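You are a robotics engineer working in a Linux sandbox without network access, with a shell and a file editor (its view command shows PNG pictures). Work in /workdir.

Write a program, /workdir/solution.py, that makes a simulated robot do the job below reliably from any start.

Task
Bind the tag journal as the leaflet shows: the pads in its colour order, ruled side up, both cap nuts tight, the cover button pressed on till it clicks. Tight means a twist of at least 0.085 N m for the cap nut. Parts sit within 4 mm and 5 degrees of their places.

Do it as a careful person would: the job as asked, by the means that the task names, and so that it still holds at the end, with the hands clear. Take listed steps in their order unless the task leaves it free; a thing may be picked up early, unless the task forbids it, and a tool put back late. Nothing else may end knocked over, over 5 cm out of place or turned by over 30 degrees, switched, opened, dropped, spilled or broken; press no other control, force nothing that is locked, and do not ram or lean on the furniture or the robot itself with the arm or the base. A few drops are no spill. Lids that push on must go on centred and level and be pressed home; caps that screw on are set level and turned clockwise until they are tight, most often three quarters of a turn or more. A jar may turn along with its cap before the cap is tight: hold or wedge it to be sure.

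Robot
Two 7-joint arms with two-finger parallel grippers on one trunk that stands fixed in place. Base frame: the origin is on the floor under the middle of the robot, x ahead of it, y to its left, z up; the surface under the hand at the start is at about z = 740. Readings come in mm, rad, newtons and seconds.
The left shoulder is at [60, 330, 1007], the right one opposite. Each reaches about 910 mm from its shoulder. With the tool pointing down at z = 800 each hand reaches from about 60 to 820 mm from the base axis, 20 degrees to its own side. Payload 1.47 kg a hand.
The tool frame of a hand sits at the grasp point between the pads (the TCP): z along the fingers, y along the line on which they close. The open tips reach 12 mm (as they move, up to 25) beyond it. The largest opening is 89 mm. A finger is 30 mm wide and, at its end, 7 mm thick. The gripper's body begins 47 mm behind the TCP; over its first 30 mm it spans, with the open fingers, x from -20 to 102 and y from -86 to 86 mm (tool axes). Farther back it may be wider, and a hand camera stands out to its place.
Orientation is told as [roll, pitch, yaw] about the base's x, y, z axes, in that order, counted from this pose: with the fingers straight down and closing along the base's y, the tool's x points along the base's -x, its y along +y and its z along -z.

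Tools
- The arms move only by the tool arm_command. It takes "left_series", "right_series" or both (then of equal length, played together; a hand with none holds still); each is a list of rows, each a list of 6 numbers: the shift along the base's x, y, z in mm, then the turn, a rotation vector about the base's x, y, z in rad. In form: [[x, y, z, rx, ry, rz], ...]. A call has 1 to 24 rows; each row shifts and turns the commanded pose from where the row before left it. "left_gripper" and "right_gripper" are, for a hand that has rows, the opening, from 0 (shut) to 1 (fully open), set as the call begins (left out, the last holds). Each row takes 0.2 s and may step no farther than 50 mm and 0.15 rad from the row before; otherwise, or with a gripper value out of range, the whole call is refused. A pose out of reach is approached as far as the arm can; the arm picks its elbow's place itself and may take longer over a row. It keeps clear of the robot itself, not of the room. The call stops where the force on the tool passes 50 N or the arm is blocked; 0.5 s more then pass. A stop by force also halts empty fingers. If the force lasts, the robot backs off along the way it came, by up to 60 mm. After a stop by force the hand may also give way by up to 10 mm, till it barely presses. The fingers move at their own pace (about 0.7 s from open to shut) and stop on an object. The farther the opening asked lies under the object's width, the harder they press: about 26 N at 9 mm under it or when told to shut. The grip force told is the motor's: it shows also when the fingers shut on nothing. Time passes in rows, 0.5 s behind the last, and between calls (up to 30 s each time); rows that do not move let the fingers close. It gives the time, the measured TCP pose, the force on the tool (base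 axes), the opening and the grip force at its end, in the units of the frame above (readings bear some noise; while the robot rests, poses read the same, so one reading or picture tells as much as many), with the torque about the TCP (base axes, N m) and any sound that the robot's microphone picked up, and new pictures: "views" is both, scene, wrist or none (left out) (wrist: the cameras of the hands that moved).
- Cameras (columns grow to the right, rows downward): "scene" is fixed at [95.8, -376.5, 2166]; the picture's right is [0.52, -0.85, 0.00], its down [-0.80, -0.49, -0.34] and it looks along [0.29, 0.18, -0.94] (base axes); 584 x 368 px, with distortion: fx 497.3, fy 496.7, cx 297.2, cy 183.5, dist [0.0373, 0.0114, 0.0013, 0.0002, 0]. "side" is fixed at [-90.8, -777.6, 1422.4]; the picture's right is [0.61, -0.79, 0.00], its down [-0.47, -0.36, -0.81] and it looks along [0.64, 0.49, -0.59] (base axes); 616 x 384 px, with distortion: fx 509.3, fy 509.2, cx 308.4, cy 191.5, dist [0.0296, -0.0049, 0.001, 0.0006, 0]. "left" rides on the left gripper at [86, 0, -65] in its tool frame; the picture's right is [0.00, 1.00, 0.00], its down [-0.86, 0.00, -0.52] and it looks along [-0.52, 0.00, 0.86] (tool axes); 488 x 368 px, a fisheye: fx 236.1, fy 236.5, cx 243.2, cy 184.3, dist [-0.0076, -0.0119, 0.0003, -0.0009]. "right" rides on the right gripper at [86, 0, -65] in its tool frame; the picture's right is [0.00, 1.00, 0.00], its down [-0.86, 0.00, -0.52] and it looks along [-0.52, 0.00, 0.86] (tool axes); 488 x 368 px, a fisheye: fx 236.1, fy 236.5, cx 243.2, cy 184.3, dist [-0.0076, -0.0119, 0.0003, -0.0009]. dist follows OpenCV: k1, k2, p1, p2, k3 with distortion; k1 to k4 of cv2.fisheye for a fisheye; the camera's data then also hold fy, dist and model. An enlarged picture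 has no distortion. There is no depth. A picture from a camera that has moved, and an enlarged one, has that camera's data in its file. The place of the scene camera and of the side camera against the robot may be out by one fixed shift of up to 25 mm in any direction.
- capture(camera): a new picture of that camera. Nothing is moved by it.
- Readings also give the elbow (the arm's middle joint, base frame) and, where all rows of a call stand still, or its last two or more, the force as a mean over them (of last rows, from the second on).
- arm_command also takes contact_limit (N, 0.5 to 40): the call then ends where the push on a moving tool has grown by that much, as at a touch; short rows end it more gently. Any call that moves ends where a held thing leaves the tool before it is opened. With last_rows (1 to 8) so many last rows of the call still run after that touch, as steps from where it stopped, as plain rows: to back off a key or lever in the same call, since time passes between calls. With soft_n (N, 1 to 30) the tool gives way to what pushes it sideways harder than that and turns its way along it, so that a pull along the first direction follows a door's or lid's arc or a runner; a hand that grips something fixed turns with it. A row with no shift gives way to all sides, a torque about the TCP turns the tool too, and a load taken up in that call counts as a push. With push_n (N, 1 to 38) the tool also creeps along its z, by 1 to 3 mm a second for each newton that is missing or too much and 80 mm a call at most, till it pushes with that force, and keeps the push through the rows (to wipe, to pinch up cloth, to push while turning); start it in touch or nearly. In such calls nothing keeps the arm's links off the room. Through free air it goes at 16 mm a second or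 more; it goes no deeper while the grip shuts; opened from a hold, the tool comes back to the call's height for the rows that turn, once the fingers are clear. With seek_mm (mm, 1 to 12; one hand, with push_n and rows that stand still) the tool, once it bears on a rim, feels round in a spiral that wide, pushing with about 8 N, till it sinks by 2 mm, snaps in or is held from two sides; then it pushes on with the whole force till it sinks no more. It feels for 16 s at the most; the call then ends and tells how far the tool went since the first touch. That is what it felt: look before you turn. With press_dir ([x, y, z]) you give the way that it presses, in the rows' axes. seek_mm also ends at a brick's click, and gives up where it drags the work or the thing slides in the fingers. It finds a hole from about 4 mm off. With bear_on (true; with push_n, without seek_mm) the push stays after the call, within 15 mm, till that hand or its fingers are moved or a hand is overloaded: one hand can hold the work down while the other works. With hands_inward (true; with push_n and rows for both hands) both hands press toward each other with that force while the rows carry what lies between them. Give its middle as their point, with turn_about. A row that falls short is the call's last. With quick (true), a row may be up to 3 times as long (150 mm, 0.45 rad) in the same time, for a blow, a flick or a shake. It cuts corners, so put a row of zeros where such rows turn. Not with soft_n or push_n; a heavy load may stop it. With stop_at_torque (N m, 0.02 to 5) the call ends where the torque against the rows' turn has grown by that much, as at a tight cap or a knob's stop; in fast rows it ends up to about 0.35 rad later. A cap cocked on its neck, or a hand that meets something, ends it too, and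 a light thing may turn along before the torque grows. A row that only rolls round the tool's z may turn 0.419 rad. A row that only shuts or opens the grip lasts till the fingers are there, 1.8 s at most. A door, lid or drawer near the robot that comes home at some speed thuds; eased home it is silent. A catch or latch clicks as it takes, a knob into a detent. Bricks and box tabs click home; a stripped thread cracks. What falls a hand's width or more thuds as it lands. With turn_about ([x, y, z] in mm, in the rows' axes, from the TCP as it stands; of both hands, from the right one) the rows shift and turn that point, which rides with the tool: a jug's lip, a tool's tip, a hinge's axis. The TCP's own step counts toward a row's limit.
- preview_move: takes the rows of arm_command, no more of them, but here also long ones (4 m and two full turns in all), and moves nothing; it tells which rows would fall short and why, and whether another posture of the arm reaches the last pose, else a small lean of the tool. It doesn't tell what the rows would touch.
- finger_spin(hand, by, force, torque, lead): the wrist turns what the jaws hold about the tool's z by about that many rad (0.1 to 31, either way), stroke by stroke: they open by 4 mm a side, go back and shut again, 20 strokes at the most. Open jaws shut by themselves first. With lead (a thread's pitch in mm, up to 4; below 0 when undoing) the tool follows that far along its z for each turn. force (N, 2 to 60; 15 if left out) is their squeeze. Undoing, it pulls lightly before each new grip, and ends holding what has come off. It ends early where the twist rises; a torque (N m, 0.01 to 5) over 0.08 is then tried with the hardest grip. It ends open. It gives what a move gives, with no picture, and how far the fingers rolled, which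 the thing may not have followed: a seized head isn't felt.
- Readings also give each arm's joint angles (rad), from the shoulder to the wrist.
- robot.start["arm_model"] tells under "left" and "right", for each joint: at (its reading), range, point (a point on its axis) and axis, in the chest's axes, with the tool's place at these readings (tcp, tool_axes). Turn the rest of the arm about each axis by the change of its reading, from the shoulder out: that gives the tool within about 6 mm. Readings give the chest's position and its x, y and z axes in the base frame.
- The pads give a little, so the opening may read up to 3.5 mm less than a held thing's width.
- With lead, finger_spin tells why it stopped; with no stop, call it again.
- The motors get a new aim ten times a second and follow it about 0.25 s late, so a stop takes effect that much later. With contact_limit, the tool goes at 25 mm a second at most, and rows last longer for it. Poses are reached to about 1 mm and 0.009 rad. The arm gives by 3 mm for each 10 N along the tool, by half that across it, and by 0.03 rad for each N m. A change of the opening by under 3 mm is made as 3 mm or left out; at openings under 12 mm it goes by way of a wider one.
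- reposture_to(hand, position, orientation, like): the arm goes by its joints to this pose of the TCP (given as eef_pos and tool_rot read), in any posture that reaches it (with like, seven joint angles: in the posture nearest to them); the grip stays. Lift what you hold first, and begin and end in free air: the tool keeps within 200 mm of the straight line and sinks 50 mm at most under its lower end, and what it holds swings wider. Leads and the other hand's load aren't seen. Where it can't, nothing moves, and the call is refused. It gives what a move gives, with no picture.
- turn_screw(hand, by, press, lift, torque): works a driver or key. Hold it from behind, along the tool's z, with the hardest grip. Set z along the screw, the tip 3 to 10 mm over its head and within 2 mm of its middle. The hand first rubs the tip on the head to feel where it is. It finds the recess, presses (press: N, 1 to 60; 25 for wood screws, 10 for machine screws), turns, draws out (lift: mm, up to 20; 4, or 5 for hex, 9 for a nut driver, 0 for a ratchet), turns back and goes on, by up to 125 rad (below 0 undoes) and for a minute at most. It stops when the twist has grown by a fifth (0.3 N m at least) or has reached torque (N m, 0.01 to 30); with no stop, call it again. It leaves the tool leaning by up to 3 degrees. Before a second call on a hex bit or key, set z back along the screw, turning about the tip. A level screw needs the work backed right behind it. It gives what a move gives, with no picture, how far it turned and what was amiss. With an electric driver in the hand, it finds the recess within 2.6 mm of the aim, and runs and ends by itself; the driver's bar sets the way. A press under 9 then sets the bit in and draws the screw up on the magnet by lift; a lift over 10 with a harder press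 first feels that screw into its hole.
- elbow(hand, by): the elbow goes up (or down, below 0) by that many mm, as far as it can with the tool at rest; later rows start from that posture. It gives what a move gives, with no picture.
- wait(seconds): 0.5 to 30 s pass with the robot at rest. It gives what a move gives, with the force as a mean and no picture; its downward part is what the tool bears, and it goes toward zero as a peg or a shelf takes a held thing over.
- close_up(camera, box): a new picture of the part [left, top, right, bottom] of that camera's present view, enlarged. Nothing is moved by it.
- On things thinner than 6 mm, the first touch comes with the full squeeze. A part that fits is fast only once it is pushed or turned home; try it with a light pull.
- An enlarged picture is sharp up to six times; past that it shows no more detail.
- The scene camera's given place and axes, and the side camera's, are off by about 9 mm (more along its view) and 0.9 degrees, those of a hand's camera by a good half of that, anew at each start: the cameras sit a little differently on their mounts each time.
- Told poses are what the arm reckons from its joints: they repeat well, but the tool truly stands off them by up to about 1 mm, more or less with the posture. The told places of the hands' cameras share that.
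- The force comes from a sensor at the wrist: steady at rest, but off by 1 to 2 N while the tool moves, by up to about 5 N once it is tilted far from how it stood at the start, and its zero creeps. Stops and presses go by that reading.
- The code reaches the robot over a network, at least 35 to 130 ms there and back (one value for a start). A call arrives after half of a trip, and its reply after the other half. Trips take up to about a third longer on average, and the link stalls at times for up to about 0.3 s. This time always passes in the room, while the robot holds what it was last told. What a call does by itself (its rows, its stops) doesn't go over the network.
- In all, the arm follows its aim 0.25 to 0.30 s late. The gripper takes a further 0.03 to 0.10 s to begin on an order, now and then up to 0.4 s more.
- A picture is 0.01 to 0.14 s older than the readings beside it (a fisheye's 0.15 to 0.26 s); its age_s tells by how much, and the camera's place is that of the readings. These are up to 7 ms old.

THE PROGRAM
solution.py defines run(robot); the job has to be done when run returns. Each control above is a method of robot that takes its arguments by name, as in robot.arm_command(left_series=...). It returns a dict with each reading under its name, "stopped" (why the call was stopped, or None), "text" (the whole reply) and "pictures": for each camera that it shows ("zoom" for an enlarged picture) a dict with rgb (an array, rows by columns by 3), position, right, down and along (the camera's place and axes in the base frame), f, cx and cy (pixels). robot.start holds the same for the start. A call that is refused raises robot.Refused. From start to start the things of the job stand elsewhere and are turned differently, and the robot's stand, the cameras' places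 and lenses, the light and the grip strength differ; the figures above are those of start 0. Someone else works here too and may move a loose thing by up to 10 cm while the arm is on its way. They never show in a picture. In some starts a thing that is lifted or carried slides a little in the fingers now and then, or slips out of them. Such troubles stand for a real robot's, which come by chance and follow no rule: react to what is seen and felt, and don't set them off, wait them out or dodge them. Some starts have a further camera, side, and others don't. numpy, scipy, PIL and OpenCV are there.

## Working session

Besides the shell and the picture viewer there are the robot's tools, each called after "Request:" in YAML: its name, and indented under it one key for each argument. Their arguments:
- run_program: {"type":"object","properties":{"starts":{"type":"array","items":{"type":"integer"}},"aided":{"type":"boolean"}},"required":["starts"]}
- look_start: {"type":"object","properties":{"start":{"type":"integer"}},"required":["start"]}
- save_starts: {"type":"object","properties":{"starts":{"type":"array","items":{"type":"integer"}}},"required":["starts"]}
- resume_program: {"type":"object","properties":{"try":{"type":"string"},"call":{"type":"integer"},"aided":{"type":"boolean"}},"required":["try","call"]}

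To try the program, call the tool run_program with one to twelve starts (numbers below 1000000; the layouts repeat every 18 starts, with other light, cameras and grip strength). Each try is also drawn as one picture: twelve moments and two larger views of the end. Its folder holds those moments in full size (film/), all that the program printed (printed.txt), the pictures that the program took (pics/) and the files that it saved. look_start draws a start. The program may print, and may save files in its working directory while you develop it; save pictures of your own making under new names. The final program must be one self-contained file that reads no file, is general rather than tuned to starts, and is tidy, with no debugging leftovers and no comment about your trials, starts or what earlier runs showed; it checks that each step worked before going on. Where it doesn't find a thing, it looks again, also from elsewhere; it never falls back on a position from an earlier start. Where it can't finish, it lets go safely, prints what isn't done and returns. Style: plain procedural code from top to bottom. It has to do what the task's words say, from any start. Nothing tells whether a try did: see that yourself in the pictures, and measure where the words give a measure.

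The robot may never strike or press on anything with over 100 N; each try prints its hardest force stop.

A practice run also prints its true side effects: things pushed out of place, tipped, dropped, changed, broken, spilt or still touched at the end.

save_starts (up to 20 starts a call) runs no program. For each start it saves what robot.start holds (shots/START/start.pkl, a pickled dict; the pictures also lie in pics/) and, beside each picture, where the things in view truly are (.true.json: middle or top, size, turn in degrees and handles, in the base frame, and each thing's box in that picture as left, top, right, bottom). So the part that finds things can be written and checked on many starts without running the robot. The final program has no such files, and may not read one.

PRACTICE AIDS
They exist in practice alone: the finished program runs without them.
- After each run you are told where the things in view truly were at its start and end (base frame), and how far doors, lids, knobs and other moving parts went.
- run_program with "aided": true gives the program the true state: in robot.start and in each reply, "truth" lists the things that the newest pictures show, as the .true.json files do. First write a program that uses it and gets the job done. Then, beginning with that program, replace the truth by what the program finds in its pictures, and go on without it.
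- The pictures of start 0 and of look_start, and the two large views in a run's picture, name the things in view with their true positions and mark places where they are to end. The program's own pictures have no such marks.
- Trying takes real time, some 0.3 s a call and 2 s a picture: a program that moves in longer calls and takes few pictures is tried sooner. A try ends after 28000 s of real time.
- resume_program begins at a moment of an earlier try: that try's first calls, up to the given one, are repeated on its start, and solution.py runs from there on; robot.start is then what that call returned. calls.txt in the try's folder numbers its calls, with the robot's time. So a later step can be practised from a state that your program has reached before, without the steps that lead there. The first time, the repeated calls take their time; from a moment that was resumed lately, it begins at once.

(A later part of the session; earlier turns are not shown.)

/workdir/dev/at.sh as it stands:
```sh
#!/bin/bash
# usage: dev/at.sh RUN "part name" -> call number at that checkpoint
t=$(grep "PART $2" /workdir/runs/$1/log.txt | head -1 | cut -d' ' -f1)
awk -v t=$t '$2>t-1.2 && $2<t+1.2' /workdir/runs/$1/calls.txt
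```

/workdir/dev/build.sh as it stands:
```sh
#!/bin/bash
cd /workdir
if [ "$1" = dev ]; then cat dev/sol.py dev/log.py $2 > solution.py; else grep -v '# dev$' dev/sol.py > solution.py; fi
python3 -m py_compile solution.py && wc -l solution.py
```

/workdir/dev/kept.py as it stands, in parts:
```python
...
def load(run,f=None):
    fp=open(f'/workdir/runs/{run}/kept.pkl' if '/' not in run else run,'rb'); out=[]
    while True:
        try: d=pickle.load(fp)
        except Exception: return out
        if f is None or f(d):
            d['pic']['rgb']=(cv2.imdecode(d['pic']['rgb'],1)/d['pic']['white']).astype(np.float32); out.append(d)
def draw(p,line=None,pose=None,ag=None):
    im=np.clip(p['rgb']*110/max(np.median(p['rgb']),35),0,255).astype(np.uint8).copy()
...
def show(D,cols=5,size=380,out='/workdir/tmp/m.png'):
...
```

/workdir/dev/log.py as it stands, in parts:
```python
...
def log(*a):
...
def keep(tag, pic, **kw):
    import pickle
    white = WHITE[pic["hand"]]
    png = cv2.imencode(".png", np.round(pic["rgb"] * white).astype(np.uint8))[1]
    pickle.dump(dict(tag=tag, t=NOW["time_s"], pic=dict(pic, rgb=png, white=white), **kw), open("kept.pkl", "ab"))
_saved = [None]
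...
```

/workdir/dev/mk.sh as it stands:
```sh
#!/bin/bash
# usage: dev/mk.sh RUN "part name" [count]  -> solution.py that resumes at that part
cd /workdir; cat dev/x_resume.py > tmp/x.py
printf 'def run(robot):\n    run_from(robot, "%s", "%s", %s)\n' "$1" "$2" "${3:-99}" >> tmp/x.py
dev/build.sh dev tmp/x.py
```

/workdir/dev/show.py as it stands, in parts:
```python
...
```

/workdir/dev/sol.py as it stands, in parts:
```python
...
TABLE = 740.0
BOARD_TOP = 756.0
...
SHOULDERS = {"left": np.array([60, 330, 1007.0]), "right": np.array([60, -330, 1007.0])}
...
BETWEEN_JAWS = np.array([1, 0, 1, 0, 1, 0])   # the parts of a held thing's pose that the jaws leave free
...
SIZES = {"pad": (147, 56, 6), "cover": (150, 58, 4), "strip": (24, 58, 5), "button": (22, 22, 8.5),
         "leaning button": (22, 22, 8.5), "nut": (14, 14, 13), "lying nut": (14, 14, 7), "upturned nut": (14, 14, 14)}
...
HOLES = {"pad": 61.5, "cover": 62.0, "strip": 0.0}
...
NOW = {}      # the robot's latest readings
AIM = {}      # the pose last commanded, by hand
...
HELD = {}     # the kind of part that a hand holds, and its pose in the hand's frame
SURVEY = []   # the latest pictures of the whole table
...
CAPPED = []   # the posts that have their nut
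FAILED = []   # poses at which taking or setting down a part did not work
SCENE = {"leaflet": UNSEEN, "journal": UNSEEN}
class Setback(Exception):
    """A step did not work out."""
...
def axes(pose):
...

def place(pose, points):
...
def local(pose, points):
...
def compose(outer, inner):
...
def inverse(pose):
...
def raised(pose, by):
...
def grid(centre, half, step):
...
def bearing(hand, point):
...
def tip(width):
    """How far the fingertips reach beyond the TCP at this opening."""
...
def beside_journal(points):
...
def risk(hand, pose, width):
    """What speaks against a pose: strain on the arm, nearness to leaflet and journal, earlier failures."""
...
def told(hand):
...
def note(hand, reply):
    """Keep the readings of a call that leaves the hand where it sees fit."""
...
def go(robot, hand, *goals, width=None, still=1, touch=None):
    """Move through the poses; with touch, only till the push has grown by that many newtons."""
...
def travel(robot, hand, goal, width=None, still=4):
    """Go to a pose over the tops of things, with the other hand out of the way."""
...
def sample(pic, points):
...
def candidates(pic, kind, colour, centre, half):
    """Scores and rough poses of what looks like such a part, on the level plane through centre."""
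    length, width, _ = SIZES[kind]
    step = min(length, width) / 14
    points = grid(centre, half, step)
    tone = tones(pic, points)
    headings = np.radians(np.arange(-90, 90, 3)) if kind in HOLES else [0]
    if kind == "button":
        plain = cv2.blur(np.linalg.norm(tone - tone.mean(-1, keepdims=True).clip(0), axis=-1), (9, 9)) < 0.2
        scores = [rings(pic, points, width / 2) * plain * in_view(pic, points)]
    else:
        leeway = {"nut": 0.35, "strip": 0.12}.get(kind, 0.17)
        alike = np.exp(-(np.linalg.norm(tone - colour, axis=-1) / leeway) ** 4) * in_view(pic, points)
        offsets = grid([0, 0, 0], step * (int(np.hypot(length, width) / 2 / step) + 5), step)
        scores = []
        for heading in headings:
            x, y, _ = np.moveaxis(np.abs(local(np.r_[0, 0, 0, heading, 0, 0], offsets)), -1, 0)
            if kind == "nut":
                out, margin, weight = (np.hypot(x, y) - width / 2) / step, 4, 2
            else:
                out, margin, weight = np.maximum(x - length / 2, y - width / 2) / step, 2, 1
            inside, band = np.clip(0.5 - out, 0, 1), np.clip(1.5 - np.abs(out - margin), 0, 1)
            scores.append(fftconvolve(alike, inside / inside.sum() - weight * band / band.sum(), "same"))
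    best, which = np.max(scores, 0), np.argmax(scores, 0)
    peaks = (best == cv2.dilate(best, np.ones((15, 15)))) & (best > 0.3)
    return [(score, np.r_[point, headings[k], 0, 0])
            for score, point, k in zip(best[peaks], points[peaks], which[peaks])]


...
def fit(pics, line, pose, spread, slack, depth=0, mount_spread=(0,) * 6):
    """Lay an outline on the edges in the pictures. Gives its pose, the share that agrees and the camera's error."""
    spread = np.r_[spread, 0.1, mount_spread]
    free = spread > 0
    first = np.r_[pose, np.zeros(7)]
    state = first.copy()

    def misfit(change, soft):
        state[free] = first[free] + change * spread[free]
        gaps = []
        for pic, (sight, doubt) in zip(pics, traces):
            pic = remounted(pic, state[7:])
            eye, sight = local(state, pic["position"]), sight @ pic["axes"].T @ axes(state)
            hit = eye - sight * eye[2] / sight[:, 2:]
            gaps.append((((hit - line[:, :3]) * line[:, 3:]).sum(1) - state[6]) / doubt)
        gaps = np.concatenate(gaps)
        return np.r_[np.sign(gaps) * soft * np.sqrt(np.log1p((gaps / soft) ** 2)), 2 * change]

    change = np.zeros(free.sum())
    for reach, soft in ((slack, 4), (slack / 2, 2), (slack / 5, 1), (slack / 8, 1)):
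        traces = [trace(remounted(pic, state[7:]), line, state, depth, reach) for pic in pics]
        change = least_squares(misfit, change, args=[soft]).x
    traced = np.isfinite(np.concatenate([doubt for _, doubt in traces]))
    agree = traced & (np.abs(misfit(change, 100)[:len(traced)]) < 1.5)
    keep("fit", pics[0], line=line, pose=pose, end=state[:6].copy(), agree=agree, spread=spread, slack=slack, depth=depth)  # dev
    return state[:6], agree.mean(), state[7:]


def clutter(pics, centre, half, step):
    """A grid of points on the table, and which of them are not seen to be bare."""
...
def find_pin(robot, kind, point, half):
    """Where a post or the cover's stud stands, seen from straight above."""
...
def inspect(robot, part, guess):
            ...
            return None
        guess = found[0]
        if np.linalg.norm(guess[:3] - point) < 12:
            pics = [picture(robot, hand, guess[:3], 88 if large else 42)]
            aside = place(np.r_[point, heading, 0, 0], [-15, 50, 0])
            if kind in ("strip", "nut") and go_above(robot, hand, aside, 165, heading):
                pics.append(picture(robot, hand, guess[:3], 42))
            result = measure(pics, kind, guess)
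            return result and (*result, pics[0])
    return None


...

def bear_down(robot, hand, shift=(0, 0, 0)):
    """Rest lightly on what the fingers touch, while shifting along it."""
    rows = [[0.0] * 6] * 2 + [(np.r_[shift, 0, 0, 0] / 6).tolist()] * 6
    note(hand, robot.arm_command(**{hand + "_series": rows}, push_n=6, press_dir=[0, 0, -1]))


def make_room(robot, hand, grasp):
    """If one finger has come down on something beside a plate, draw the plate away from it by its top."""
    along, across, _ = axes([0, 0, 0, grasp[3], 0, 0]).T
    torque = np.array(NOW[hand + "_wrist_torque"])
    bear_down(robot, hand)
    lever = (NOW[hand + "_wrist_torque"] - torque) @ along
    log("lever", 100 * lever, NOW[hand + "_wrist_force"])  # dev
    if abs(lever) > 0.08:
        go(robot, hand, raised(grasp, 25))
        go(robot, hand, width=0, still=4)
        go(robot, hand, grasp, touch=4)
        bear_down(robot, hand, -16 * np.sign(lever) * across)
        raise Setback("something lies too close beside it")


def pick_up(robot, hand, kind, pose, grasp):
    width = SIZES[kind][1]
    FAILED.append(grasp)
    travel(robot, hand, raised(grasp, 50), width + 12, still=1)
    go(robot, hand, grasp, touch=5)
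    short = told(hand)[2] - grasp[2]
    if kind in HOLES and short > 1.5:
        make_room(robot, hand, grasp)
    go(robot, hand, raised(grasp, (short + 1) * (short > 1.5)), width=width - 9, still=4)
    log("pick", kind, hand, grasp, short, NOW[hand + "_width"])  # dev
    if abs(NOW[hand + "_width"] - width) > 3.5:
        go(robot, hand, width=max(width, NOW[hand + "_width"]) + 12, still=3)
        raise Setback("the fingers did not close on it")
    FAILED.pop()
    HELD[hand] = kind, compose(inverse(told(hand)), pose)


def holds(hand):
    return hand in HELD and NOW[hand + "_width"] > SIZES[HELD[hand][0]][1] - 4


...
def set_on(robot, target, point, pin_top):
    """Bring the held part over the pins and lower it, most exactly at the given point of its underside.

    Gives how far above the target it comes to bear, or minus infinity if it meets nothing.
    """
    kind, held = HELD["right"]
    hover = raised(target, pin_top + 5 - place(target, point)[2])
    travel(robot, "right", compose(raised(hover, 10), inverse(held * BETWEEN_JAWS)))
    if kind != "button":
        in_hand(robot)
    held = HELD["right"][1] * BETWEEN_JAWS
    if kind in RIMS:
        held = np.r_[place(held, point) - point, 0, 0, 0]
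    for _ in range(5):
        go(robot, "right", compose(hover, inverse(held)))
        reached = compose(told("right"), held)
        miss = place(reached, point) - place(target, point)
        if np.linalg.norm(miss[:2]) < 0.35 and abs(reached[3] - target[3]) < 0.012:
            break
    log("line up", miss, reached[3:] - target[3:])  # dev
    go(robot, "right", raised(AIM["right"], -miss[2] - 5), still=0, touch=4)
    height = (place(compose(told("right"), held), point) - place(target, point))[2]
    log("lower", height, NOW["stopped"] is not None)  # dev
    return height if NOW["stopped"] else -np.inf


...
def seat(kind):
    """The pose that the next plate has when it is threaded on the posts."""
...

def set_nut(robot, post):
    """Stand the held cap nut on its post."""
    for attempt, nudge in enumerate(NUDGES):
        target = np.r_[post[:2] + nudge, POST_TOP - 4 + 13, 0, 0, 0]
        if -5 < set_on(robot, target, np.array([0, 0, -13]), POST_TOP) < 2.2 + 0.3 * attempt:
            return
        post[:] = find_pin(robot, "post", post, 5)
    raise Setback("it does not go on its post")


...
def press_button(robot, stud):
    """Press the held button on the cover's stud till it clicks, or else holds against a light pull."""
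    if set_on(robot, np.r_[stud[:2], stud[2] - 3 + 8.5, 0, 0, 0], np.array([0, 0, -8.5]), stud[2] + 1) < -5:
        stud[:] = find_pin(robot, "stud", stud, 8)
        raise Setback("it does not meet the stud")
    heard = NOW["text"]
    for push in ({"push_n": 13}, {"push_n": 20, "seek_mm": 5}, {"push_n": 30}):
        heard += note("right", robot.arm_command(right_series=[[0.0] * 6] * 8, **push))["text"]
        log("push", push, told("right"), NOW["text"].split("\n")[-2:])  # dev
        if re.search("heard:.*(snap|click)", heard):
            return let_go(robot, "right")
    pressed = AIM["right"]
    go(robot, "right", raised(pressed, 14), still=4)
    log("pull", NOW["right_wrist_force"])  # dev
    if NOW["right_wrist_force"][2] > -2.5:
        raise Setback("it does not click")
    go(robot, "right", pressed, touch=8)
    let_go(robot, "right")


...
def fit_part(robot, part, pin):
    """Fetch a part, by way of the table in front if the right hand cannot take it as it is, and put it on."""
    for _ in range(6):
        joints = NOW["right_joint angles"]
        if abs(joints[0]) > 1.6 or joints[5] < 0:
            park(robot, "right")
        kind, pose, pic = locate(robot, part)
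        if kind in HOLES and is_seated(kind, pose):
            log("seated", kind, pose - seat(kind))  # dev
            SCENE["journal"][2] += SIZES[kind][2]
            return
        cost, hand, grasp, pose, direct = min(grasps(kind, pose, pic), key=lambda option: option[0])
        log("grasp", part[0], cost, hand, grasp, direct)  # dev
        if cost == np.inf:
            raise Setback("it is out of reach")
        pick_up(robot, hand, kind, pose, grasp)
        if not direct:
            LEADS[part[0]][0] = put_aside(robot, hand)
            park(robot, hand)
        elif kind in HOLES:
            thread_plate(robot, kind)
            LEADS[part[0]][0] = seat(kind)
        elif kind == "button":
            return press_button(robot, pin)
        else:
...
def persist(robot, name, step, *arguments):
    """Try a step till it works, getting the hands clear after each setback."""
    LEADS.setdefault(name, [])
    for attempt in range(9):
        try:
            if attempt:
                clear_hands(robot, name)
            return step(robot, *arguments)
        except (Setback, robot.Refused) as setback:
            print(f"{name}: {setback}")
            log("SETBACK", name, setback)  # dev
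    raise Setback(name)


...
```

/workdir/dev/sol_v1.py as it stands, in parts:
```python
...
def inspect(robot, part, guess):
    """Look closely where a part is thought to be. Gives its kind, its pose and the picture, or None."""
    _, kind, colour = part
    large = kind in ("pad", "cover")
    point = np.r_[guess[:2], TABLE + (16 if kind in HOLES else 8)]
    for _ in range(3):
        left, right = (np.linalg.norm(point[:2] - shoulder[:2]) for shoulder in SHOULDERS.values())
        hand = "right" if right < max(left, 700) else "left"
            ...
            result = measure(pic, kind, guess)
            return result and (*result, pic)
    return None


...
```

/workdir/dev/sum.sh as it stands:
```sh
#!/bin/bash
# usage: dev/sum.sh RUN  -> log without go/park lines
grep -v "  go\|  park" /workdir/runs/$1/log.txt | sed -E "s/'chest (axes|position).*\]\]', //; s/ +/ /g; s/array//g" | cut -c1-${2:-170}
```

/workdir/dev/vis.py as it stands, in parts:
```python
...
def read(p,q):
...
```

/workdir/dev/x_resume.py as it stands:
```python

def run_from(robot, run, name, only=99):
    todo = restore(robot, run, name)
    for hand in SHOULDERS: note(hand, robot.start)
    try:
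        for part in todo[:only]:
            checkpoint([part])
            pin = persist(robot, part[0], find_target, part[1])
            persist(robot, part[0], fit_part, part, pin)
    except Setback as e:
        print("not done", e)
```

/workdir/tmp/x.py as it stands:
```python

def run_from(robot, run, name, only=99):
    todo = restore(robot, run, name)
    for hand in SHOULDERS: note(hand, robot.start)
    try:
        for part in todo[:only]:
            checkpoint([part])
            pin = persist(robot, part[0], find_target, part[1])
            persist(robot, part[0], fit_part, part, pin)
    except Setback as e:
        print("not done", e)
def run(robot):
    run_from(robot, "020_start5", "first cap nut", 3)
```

```bash
cd /workdir; python3 - <<'E'
s=open('dev/sol.py').read()
def rep(a,b,n=1):
    global s
    assert s.count(a)==n,(a,s.count(a))
    s=s.replace(a,b)
old=s[s.index("def make_room("):s.index("def pick_up(")]
rep(old,'''def draw(robot, plate, shift):
    """Slide a plate along what it lies on, with shut fingers on its middle."""
    options = []
    for hand, tilt, turn in itertools.product(SHOULDERS, (0, 0.45, 0.75, 1), (0, -0.8, 0.8, -1.6, 1.6)):
        pose = compose(np.r_[plate[:3], bearing(hand, plate) + turn, tilt, 0], np.r_[15 * (tilt > 0), 0, tip(0), 0, 0, 0])
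        options.append((risk(hand, pose, 0) + tilt + abs(turn) / 10 + (hand == "left"), hand, pose))
    cost, hand, pose = min(options, key=lambda option: option[0])
    if cost == np.inf:
        raise Setback("it is out of reach")
    travel(robot, hand, raised(pose, 40), 0)
    go(robot, hand, raised(pose, -15), touch=4)
    bear_down(robot, hand, shift)
    log("draw", pose, shift, told(hand), NOW["stopped"])  # dev


def way_out(pose):
    """The direction that leads away from the journal, or from afar towards the robot."""
    if beside_journal(pose[:3]) > 90:
        return np.array([-1.0, 0, 0])
    x, y, _ = local(SCENE["journal"], pose[:3])
    away = axes(SCENE["journal"]) @ [x - np.clip(x, -122, -2), y, 0]
    return away / (np.linalg.norm(away) + 1e-9)


def make_room(robot, hand, pose):
    """If one finger has come down on something beside a plate, draw the plate away from that."""
    along, across, _ = axes([0, 0, 0, AIM[hand][3], 0, 0]).T
    torque = np.array(NOW[hand + "_wrist_torque"])
    bear_down(robot, hand)
    lever = (NOW[hand + "_wrist_torque"] - torque) @ along
    log("lever", 100 * lever, NOW[hand + "_wrist_force"])  # dev
    if abs(lever) > 0.08:
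        go(robot, hand, raised(AIM[hand], 45))
        draw(robot, pose, -16 * np.sign(lever) * across)
        raise Setback("something lies too close beside it")


''')
rep("make_room(robot, hand, grasp)\n","make_room(robot, hand, pose)\n")
rep('''        if cost == np.inf:
            raise Setback("it is out of reach")
        pick_up(''','''        if cost == np.inf:
            draw(robot, pose, 25 * way_out(pose))
            continue
        pick_up(''')
rep('''    travel(robot, "right", compose(raised(hover, 10), inverse(held * BETWEEN_JAWS)))
''','''    above = compose(raised(hover, 10), inverse(held * BETWEEN_JAWS))
    if kind in ("pad", "cover") and beside_journal(AIM["right"][:3]) > 0:
        travel(robot, "right", above - np.r_[160 * axes(target)[:, 0], 0, 0, 0], still=0)
    travel(robot, "right", above)
''')
rep('''    pressed = AIM["right"]
    go(robot, "right", raised(pressed, 14), still=4)
''','''    pressed = AIM["right"]
    go(robot, "right", raised(pressed, 23), still=4)
''')
rep('''def set_nut(robot, post):''','''def square_up(robot):
    """Close the jaws on the sides of the stack, so that its plates lie straight."""
    grasp = np.r_[place(SCENE["journal"], [-62, 0, 0])[:2], BOARD_TOP + 3 + tip(56), SCENE["journal"][3], 0, 0]
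    travel(robot, "right", raised(grasp, 75), 78, still=1)
    go(robot, "right", grasp, touch=5)
    go(robot, "right", width=53, still=4)
    log("square", grasp, told("right"), NOW["right_width"], NOW["right_wrist_force"])  # dev
    go(robot, "right", width=78, still=3)


def set_nut(robot, post):''')
rep('''            SCENE["journal"][2] += SIZES[kind][2]
            return
''','''            if kind != "strip" and abs(local(seat(kind), pose[:3])[1]) > 1.8:
                square_up(robot)
            SCENE["journal"][2] += SIZES[kind][2]
            return
''')
rep('keep("fit", pics[0], line=line,','keep("fit", pics[0], line=line, more=pics[1:2],')
open('dev/sol.py','w').write(s)
s=open('dev/log.py').read()
rep('''    pickle.dump(dict(tag=tag''','''    kw["more"] = [dict(p, rgb=cv2.imencode(".png", np.round(p["rgb"] * white).astype(np.uint8))[1], white=white) for p in kw.get("more", [])]
    pickle.dump(dict(tag=tag''')
open('dev/log.py','w').write(s)
s=open('dev/kept.py').read()
rep("out.append(d)","out.append(d)\n            for p in d.get('more',[]): p['rgb']=(cv2.imdecode(p['rgb'],1)/p['white']).astype(np.float32)")
open('dev/kept.py','w').write(s)
E
dev/at.sh 026_start31 cover; awk '$2>425 && $2<434' runs/026_start31/calls.txt; dev/at.sh 026_start21 "pad 5"; dev/at.sh 026_start51 strip;  dev/mk.sh 026_start31 cover 2
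```

```text
237 386.7 s arm_command
238 386.8 s capture
239 386.9 s close_up
261 425.1 s arm_command
262 426.4 s arm_command
263 428.2 s reposture_to
264 432.6 s arm_command
265 432.7 s capture
186 318.8 s arm_command
187 318.9 s capture
188 319.1 s close_up
245 379.9 s arm_command
246 379.9 s capture
247 380.1 s close_up
1143 solution.py
```

Request:
resume_program:
  try: "026_start31"
  call: 263

```text
start 31: the program ran to its end; ended at 673 s after 120 calls; force stops 0; side effects: journal cover is still touched; picture: runs/027_start31/film.png
truly, at the start (base frame, mm): paper pad middle [565.0, 147.0, 757.0], turned -78.0 degrees; paper pad middle [613.0, -383.0, 757.0], turned -73.0 degrees; paper pad middle [609.0, -24.0, 757.0], turned -76.0 degrees; paper pad middle [545.0, 232.0, 757.0], turned -78.0 degrees; paper pad middle [665.0, -552.0, 757.0], turned -73.0 degrees; paper pad middle [589.0, -299.0, 757.0], turned -72.0 degrees; paper pad middle [585.0, 61.0, 757.0], turned -78.0 degrees; cover board middle [639.0, -468.0, 758.0], turned -73.0 degrees; binding strip middle [779.0, 232.0, 756.0], turned -97.0 degrees; cap nut middle [777.0, -62.0, 747.0], turned -32.0 degrees; cap nut middle [782.0, -328.0, 747.0], turned 155.0 degrees; cover button middle [823.0, -337.0, 746.0], turned 164.0 degrees; paper rest middle [574.0, 104.0, 747.0], turned -77.0 degrees; back board middle [665.0, -150.0, 783.0], turned -90.0 degrees; fittings board middle [775.0, 197.0, 747.0], turned -97.0 degrees; paper rest middle [623.0, -427.0, 747.0], turned -73.0 degrees
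truly, at the end (base frame, mm): paper pad middle [666.0, -146.0, 759.0], turned -93.0 degrees; paper pad middle [666.0, -146.0, 765.0], turned -93.0 degrees; paper pad middle [666.0, -146.0, 771.0], turned -93.0 degrees; paper pad middle [666.0, -146.0, 777.0], turned -92.0 degrees; paper pad middle [666.0, -146.0, 783.0], turned -92.0 degrees; paper pad middle [666.0, -146.0, 789.0], turned -92.0 degrees; paper pad middle [666.0, -146.0, 795.0], turned -92.0 degrees; cover board middle [589.0, -199.0, 759.0], turned -94.0 degrees; binding strip middle [779.0, 232.0, 756.0], turned -97.0 degrees; cap nut middle [777.0, -62.0, 747.0], turned -32.0 degrees; cap nut middle [782.0, -328.0, 747.0], turned 155.0 degrees; cover button middle [823.0, -337.0, 746.0], turned 164.0 degrees; back board middle [666.0, -149.0, 783.0], turned -90.0 degrees; paper rest middle [621.0, -451.0, 747.0], turned -72.0 degrees; paper rest middle [574.0, 104.0, 747.0], turned -77.0 degrees; fittings board middle [797.0, -450.0, 743.0], turned -90.0 degrees
cover: something lies too close beside it
cover: something lies too close beside it
cover: stopped in row 8 (right hand): the held thing left the tool
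cover: something lies too close beside it
cover: the fingers did not close on it
cover: something lies too close beside it
cover: something lies too close beside it
cover: something lies too close beside it
cover: something lies too close beside it
not done cover
```

```bash
cd /workdir; dev/sum.sh 027_start31 150 | grep -v "facing\|pin post" | head -50;  python3 - <<'E'
import sys; sys.path.insert(0,'dev')
from kept import *
G=load('027_start31',lambda d:d['tag']=='fit' and d['more'])
E=[]
for d in G:
    if not E or abs(E[-1]['t']-d['t'])>.01:
        n=len(d['line']); E+= [dict(d,agree=d['agree'][:n]), dict(d,pic=d['more'][0],agree=d['agree'][n:])]
show(E[:4],4,330)
E
```

```text
428 PART cover
435 journal [ 728.18 -149.56 798. 0. 0. 0. ] 36.08
440 inspect cover [ 639.81 -469.06 756. ] []
445 inspect cover [ 660.49 -157.79 806. ] [([ 663.49, -216.93, 756. , 0. ])]
447 inspect cover [ 663.49 -216.93 756. ] [([ 662.35, -218.07, 756. , 0. ])]
447 measure cover [ 662.76 -219.22 749.79 -0. 0. 0.21] [0.83 0.83 0.83 0.83]
447 grasp cover inf left [ 658.72 -222.89 767.19 -3.14 -0. -0.21] False
455 draw [ 662.76 -219.22 774.36 0.18 -0. 0. ] [ 0.08 -25. 0. ] [ 662.7 -244.1 768.2 0.18 -0. 0. ] None
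458 inspect cover [ 662.76 -219.22 756. ] [([ 665.76, -228.65, 756. , -0.05])]
458 measure cover [ 666.07 -227.51 742.92 -0. -0. -0.01] [1.]
458 grasp cover 1.85 right [ 670.13 -227.37 760.7 -0. -0. -0.01] True
465 lever 36.02 [-1.4, -2.4, 5.7]
475 draw [ 666.07 -227.51 767.49 -1.43 -0. 0. ] [ -0.06 -16. -0. ] [ 666.7 -239.6 768.4 -1.43 -0. 0. ] None
475 SETBACK cover something lies too close beside it
485 inspect cover [ 666.07 -227.51 756. ] [([ 673.21, -241.08, 756. , -0.1 ])]
487 inspect cover [ 673.21 -241.08 756. ] [([ 672.07, -242.22, 756. , -0.1 ])]
487 measure cover [ 668.23 -240.22 743.24 -0.08 0. -0.01] [1.]
487 grasp cover 0.46 right [ 672.22 -240.43 761.03 -0.08 0. -0.01] True
494 lever 10.13 [-2.6, -1.2, 5.7]
504 draw [ 668.23 -240.22 767.81 -1.45 -0. 0. ] [ -1.28 -15.95 -0. ] [ 668.5 -253.5 768.4 -1.45 -0. 0. ] None
504 SETBACK cover something lies too close beside it
514 inspect cover [ 668.23 -240.22 756. ] [([ 671.23, -253.79, 756. , -0.16])]
516 inspect cover [ 671.23 -253.79 756. ] [([ 665.95, -250.79, 756. , -0.16])]
516 measure cover [ 668.62 -252.32 743.2 -0.17 -0. -0. ] [1.]
516 grasp cover 0.43 right [ 672.57 -252.95 760.99 -0.17 -0. -0. ] True
522 pick cover right [ 672.57 -252.95 760.99 -0.17 -0. -0. ] 0.31 58.1
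524 SETBACK cover stopped in row 8 (right hand): the held thing left the tool
532 inspect cover [ 555.8 -180.2 756. ] [([ 583.66, -202.06, 756. , 0. ])]
534 inspect cover [ 583.66 -202.06 756. ] [([ 582.51, -207.34, 756. , -0.05]), ([ 524.51, -203.2 , 756. , -0.05])]
534 measure cover [ 583.49 -207.69 752.31 -0.01 0.01 0.34] [0.99]
534 grasp cover 2.02 right [ 558.32 -213.45 768.89 -0.01 0.01 0.34] False
542 lever -16.02 [-1.9, -2.8, 5.3]
551 draw [ 583.49 -207.69 776.88 -0.57 -0. 0. ] [ 0.11 16. 0. ] [ 585.1 -197.2 782.8 -0.58 0. 0. ] None
551 SETBACK cover something lies too close beside it
560 inspect cover [ 583.49 -207.69 756. ] [([ 582.35, -200.55, 756. , -0.05]), ([ 524.35, -200.55, 756. , 0. ])]
560 measure cover [ 584.85 -202.33 753.58 -0.02 0.01 0.39] [0.97]
560 grasp cover 5.03 right [ 559.58 -208.54 769.85 -0.02 0.01 0.39] False
568 pick cover right [ 559.58 -208.54 769.85 -0.02 0.01 0.39] 1.25 51.7
570 SETBACK cover the fingers did not close on it
579 inspect cover [ 584.85 -202.33 756. ] [([ 583.71, -203.48, 756. , -0.1 ]), ([ 525.71, -199.33, 756. , -0.05])]
579 measure cover [ 585.21 -203.38 753.42 -0.02 0.01 0.37] [0.99]
579 grasp cover 8.03 right [ 559.96 -209.19 769.86 -0.02 0.01 0.37] False
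587 lever -19.24 [-1.2, -2.7, 5.0]
596 draw [ 585.21 -203.38 778. -0.56 -0. 0. ] [ 0.44 15.99 0. ] [ 587.2 -189.4 784. -0.57 0.01 0. ] None
596 SETBACK cover something lies too close beside it
605 inspect cover [ 585.21 -203.38 756. ] [([ 584.07, -200.38, 756. , -0.1 ])]
605 measure cover [ 586.24 -202.58 753.55 -0.04 0.01 0.38] [0.99]
605 grasp cover 11.03 right [ 560.92 -208.25 769.92 -0.04 0.01 0.38] False
613 lever -14.27 [-2.0, -2.6, 5.0]
622 draw [ 586.24 -202.58 778.12 -0.56 -0. 0. ] [ 0.63 15.99 0. ] [ 588.5 -188.6 784.1 -0.56 0. 0. ] NoneTraceback (most recent call last):
  File "<stdin>", line 8, in <module>
  File "/workdir/dev/kept.py", line 23, in show
    sheet([draw(d['pic'],d.get('line'),d.get('end'),d.get('agree')) for d in D],cols,size,out,[f"{d['tag']} {d['t']:.0f} "+(f"{d['agree'].mean():.2f}" if 'agree' in d else '') for d in D],norm=False)
    ~~~~~^^^^^^^^^^^^^^^^^^^^^^^^^^^^^^^^^^^^^^^^^^^^^^^^^^^^^^^^^^^^^^^^^^^^^^^^^^^^^^^^^^^^^^^^^^^^^^^^^^^^^^^^^^^^^^^^^^^^^^^^^^^^^^^^^^^^^^^^^^^^^^^^^^^^^^^^^^^^^^^^^^^^^^^^^^^^^^^^^^^^^^^^^^^^^^
  File "/workdir/dev/show.py", line 12, in sheet
    H=max(t.shape[0] for t in T); M=np.zeros((H*((len(T)+cols-1)//cols),size*cols,3),np.uint8)
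ValueError: max() iterable argument is empty
```

View /workdir/tmp/m.png

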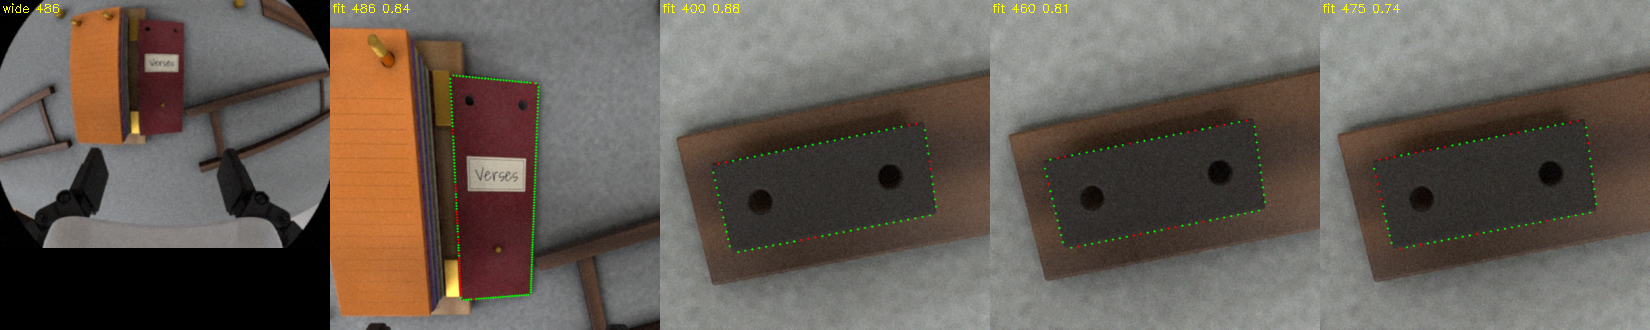

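```bash
cd /workdir; python3 - <<'E'
s=open('dev/sol.py').read()
def rep(a,b,n=1):
    global s
    assert s.count(a)==n,(a,s.count(a))
    s=s.replace(a,b)
old=s[s.index("def bear_down("):s.index("def holds(")]
rep(old,'''def way_out(kind, pose, pic):
    """The shift that takes a plate to the freest place near by, with room for the fingers."""
    length, width, _ = SIZES[kind]
    points, busy = clutter([pic, *SURVEY], pose, 150, 3)
    x, y, _ = np.moveaxis(local(np.r_[pose[:4], 0, 0], points[busy]), -1, 0)
    weight = ((np.abs(x) > length / 2 + 4) | (np.abs(y) > width / 2 + 4)) * (1 + 2 * (beside_journal(points[busy]) < 25))
    options = []
    for distance, angle in itertools.product((18, 30, 45, 60), np.radians(np.arange(0, 360, 22.5))):
        dx, dy = distance * np.cos(angle), distance * np.sin(angle)
        swept = np.any([(np.abs(x - k * dx) < length / 2) & (np.abs(y - k * dy) < width / 2) for k in (0.3, 0.6, 1)], 0)
        fingers = (np.abs(x - dx) < 26) & (np.abs(y - dy) < width / 2 + 22)
        shift = axes([0, 0, 0, pose[3], 0, 0]) @ [dx, dy, 0]
        outward = max(0, pose[0] - 700) * shift[0] / 40
        options.append((weight @ (swept + 3 * fingers) + distance / 2 + outward, shift))
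    return min(options, key=lambda option: option[0])[1]


def draw_clear(robot, kind, plate, pic):
    """Slide a plate away from what keeps the fingers from its sides, with shut fingers on its middle."""
    options, shift = [], way_out(kind, plate, pic)
    for hand, tilt, turn in itertools.product(SHOULDERS, (0, 0.45, 0.75, 1), (0, -0.8, 0.8, -1.6, 1.6)):
        pose = compose(np.r_[plate[:3], bearing(hand, plate) + turn, tilt, 0], np.r_[15 * (tilt > 0), 0, tip(0), 0, 0, 0])
        cost = risk(hand, pose, 0) + risk(hand, pose + np.r_[shift, 0, 0, 0], 0)
        options.append((cost + tilt + abs(turn) / 10 + (hand == "left"), hand, pose))
    cost, hand, pose = min(options, key=lambda option: option[0])
    if cost == np.inf:
        raise Setback("it is out of reach")
    travel(robot, hand, raised(pose, 40), 0)
    go(robot, hand, raised(pose, -15), touch=4)
    rows = [[0.0] * 6] * 2 + [(np.r_[shift, 0, 0, 0] / 16).tolist()] * 16
    note(hand, robot.arm_command(**{hand + "_series": rows}, push_n=6, press_dir=[0, 0, -1]))
    log("draw", pose, shift, told(hand), NOW["stopped"])  # dev
    go(robot, hand, raised(AIM[hand], 30))


def pick_up(robot, hand, kind, pose, grasp, pic):
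    width = SIZES[kind][1]
    FAILED.append(grasp)
    travel(robot, hand, raised(grasp, 50), width + 12, still=1)
    go(robot, hand, grasp, touch=5)
    short = told(hand)[2] - grasp[2]
    if short < 2.5 or kind not in HOLES:
        go(robot, hand, raised(AIM[hand], 1.0 * (short > 1.5)), width=width - 9, still=4)
    log("pick", kind, hand, grasp, short, NOW[hand + "_width"])  # dev
    if abs(NOW[hand + "_width"] - width) > 3.5:
        go(robot, hand, width=max(width + 12, NOW[hand + "_width"] + 4), still=3)
        go(robot, hand, raised(AIM[hand], 30))
        if short > 1 and kind in HOLES and beside_journal(pose[:3]) > 0:
            draw_clear(robot, kind, pose, pic)
        raise Setback("the fingers did not close on it")
    FAILED.pop()
    HELD[hand] = kind, compose(inverse(told(hand)), pose)


''')
rep('''        if cost == np.inf:
            draw(robot, pose, 25 * way_out(pose))
            continue
        pick_up(robot, hand, kind, pose, grasp)''','''        if kind in HOLES and (cost == np.inf or abs(pose[5]) > 0.18 and pose[2] < TABLE + 30):
            draw_clear(robot, kind, pose, pic)
            continue
        if cost == np.inf:
            raise Setback("it is out of reach")
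        pick_up(robot, hand, kind, pose, grasp, pic)''')
rep("return result and (*result, pics[0])","return result and (*result, pic)")
rep('''            if kind != "strip" and abs(local(seat(kind), pose[:3])[1]) > 1.8:
                square_up(robot)
''','')
rep('''    if kind == "nut":
        return find_pin(robot, "post", np.r_''','''    if kind == "nut":
        if not CAPPED:
            square_up(robot)
        return find_pin(robot, "post", np.r_''')
rep("for attempt in range(9):","for attempt in range(12):")
open('dev/sol.py','w').write(s)
E
sed -i 's/^    except Setback as e:/        clear_hands(robot, "end")\n    except Setback as e:/' dev/x_resume.py; dev/mk.sh 026_start31 cover 3
```

```text
1140 solution.py
```

Request:
resume_program:
  try: "026_start31"
  call: 263

```text
start 31: the program ran to its end; ended at 850 s after 152 calls; force stops 0; side effects: none; picture: runs/028_start31/film.png
truly, at the start (base frame, mm): paper pad middle [565.0, 147.0, 757.0], turned -78.0 degrees; paper pad middle [613.0, -383.0, 757.0], turned -73.0 degrees; paper pad middle [609.0, -24.0, 757.0], turned -76.0 degrees; paper pad middle [545.0, 232.0, 757.0], turned -78.0 degrees; paper pad middle [665.0, -552.0, 757.0], turned -73.0 degrees; paper pad middle [589.0, -299.0, 757.0], turned -72.0 degrees; paper pad middle [585.0, 61.0, 757.0], turned -78.0 degrees; cover board middle [639.0, -468.0, 758.0], turned -73.0 degrees; binding strip middle [779.0, 232.0, 756.0], turned -97.0 degrees; cap nut middle [777.0, -62.0, 747.0], turned -32.0 degrees; cap nut middle [782.0, -328.0, 747.0], turned 155.0 degrees; cover button middle [823.0, -337.0, 746.0], turned 164.0 degrees; paper rest middle [574.0, 104.0, 747.0], turned -77.0 degrees;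 back board middle [665.0, -150.0, 783.0], turned -90.0 degrees; fittings board middle [775.0, 197.0, 747.0], turned -97.0 degrees; paper rest middle [623.0, -427.0, 747.0], turned -73.0 degrees
truly, at the end (base frame, mm): paper pad middle [666.0, -149.0, 759.0], turned -90.0 degrees; paper pad middle [665.0, -149.0, 765.0], turned -90.0 degrees; paper pad middle [666.0, -149.0, 771.0], turned -90.0 degrees; paper pad middle [665.0, -149.0, 777.0], turned -90.0 degrees; paper pad middle [666.0, -149.0, 783.0], turned -90.0 degrees; paper pad middle [666.0, -149.0, 789.0], turned -90.0 degrees; paper pad middle [666.0, -149.0, 795.0], turned -90.0 degrees; cover board middle [665.0, -151.0, 802.0], turned -89.0 degrees; binding strip middle [727.0, -150.0, 804.0], turned -89.0 degrees; cap nut middle [777.0, -62.0, 747.0], turned -32.0 degrees; cap nut middle [727.0, -132.0, 814.0], turned -151.0 degrees; cover button middle [823.0, -337.0, 746.0], turned 164.0 degrees; paper rest middle [625.0, -443.0, 747.0], turned -74.0 degrees
cover: the fingers did not close on it
```

```bash
cd /workdir; dev/sum.sh 028_start31 150 | grep -v "facing\|pin post\|inspect" | head -50;  cat > tmp/two.py <<'E'
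import sys; sys.path.insert(0,'dev')
from kept import *
E=[];t=0
for run in sys.argv[1:]:
  for d in load(run,lambda d:d['tag']=='fit' and d.get('more') and d['depth']!=6):
    if abs(t-d['t'])>.01:
        t=d['t']; n=len(d['line']); E+= [dict(d,agree=d['agree'][:n]), dict(d,pic=d['more'][0],agree=d['agree'][n:])]
show(E[:12],6,270)
E
rm tmp/m.png; python3 tmp/two.py 028_start31
```

```text
428 PART cover
435 journal [ 728.14 -149.52 798. 0. 0. 0. ] 36.04
447 measure cover [ 663.39 -219.35 749.79 -0. -0.01 0.2 ] [0.82 0.83 0.85 0.84]
447 grasp cover inf left [ 659.54 -222.95 767.25 -3.15 0.01 -0.2 ] False
457 draw [ 663.39 -219.35 774.37 0.18 -0. 0. ] [ -0.08 -18. 0. ] [ 664.5 -235.8 773.7 0.18 0. 0. ] None
461 measure cover [ 664.78 -225.05 749.38 -0.02 0. 0.19] [0.92]
461 grasp cover inf left [ 660.67 -228.35 766.84 -3.17 -0. -0.19] False
472 draw [ 664.78 -225.05 773.96 -1.43 -0. 0. ] [ 54.85 -24.31 0. ] [ 720.7 -248.8 768.2 -1.43 -0. 0. ] None
482 measure cover [ 706.45 -240.55 743.15 -0.03 -0.01 -0.01] [1.]
482 grasp cover 2.45 right [ 681.56 -239.76 761.08 -0.03 -0.01 -0.01] False
488 pick cover right [ 681.56 -239.76 761.08 -0.03 -0.01 -0.01] 2.22 50.2
503 draw [ 706.45 -240.55 767.72 -1.46 -0. 0. ] [ 6.42 -16.81 0. ] [ 714. -256. 768.4 -1.46 -0.01 0. ] None
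504 SETBACK cover the fingers did not close on it
514 measure cover [ 715.2 -247.98 743.09 -0.06 0. 0. ] [1.]
514 grasp cover 1.78 right [ 719.17 -248.23 760.89 -0.06 0. 0. ] True
520 pick cover right [ 719.17 -248.23 760.89 -0.06 0. 0. ] -0.29 58.1
526 in hand cover [ -3.95 0.29 -18.7 -0.01 0. -0. ] [ 0.1 0.16 0. -0.01 0. -0. ] [0.93]
529 line up [ 0.02 -0.27 22.19] [-0. 0. 0.]
531 lower -1.11 True
537 measure cover [ 665.95 -149.42 800.87 -0. 0. -0.01] [1.]
537 seated cover [-0.19 0.33 -1.13 -0. 0. -0.01]
537 PART strip
541 journal [ 728.31 -149.59 802. 0. 0. 0. ] 36.15
557 measure strip [779.37 230.84 760.31 -0.12 0. 0.01] [0.8 0.81 0.78 0.79]
557 grasp strip 3.6 left [780.8 230.49 780.98 -0.12 0.3 0.01] False
564 pick strip left [780.8 230.49 780.98 -0.12 0.3 0.01] -0.28 58.1
571 aside left [440. 80. 764.95 0.7 0.3 0. ] 1.55
588 measure strip [438.93 77.97 743.67 0.7 0. -0.03] [0.96]
588 grasp strip 0.01 right [435.46 75.75 760.84 0.7 0. -0.03] True
596 pick strip right [435.46 75.75 760.84 0.7 0. -0.03] -0.04 58.1
600 in hand strip [ 3.82 0.68 -18.56 0.01 0. 0.02] [0.45 1.12 0.61 0.01 0. 0.01] [0.98]
604 line up [ 0.13 -0.07 18.23] [-0. 0. 0.]
606 lower -0.07 True
614 measure strip [ 728.4 -149.74 805.56 -0. 0.07 -0.03] [0.96]
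614 seated strip [ 0.09 -0.14 -1.44 -0.01 0.07 -0.03]
614 PART first cap nut
621 square [ 666.31 -149.88 780.88 0. 0. 0. ] [ 666.3 -149.7 780.7 0.01 -0. 0. ] 55.9 [-0.2, -0.1, 0.6]
634 blob 144.4 7.05
634 stance 0.01 0.12
634 measure nut [ 782.38 -328.81 753.03 0. 0. 0. ] [0.99]
634 grasp first cap nut 2.6 right [ 782.78 -328.81 772.6 0. 0.3 0. ] False
641 pick nut right [ 782.78 -328.81 772.6 0. 0.3 0. ] -0.6 14.1
646 aside right [ 520. -220. 768.57 1.4 0.3 0. ] 3.83
662 blob 143.1 6.98
662 stance 0.0 -0.05
662 measure nut [ 520.72 -220.3 753.13 0. 0. 0. ] [0.9]
662 grasp first cap nut 0.0 right [ 520.72 -220.3 769.4 0.26 -0. 0. ] True
670 pick nut right [ 520.72 -220.3 769.4 0.26 -0. 0. ] -0.5 13.7
673 in hand nut [ -0.26 0.66 -16.18 0. 0.01 0. ] [-0.19 1.25 -0.51 -0. 0.01 0. ] [0.88]
676 line up [-0.08 0.29 9.23] [-0.01 -0.01 0. ]
```

View /workdir/tmp/m.png

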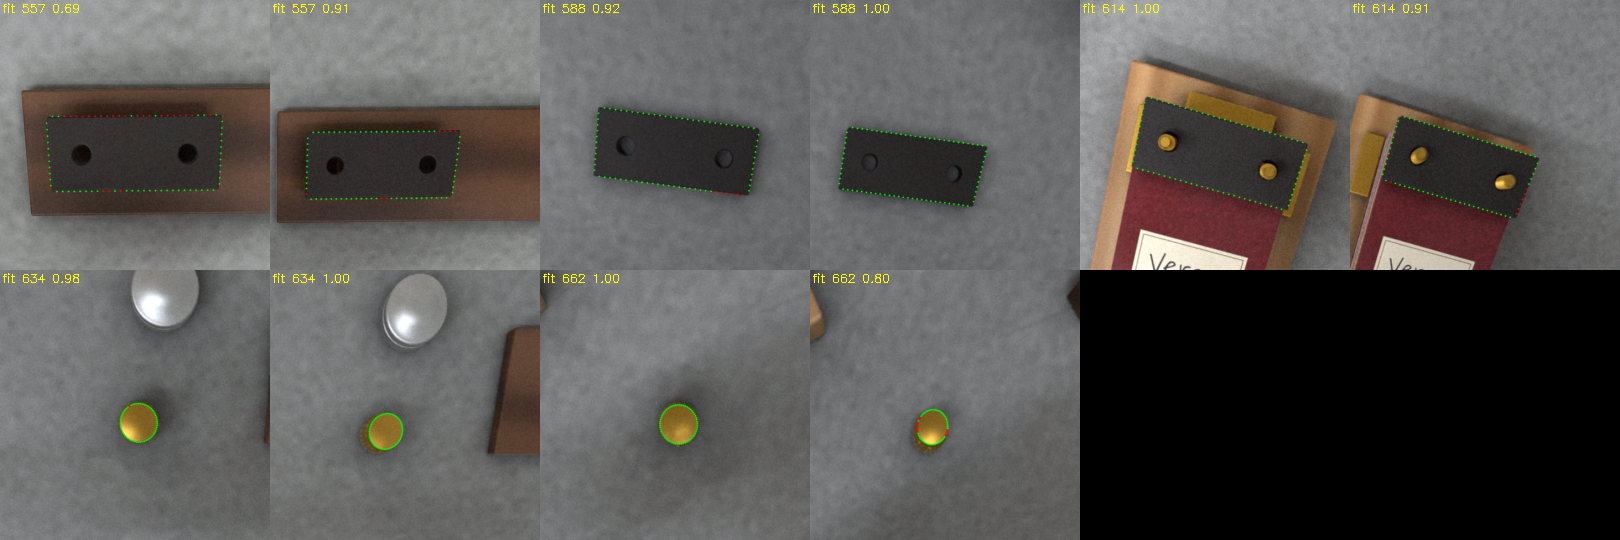

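```bash
cd /workdir; python3 - <<'E'
import sys; sys.path.insert(0,'dev')
from kept import *
D=load('026_start35',lambda d:d['tag']=='wide' and d['part'][0] in('pad 1','pad 7'))
T=[]
for d in D:
    if abs(d['point'][0]-566)<5 and abs(d['point'][1]+199)<5:
        for z in (750,) if T else (750,756):
            pts=grid([566,-199.5,z],110,0.45)[::-1,::-1]
            im=np.clip(sample(d['pic'],pts)*1.3,0,255).astype(np.uint8)
            for k in range(-100,101,20):
                c=int(round((110+k)/0.45)); im[c,::6]=255; im[::6,c]=255
            T.append(im)
cv2.imwrite('tmp/m.png',np.hstack(T)[...,::-1])
E
```

```text
(no output)
```

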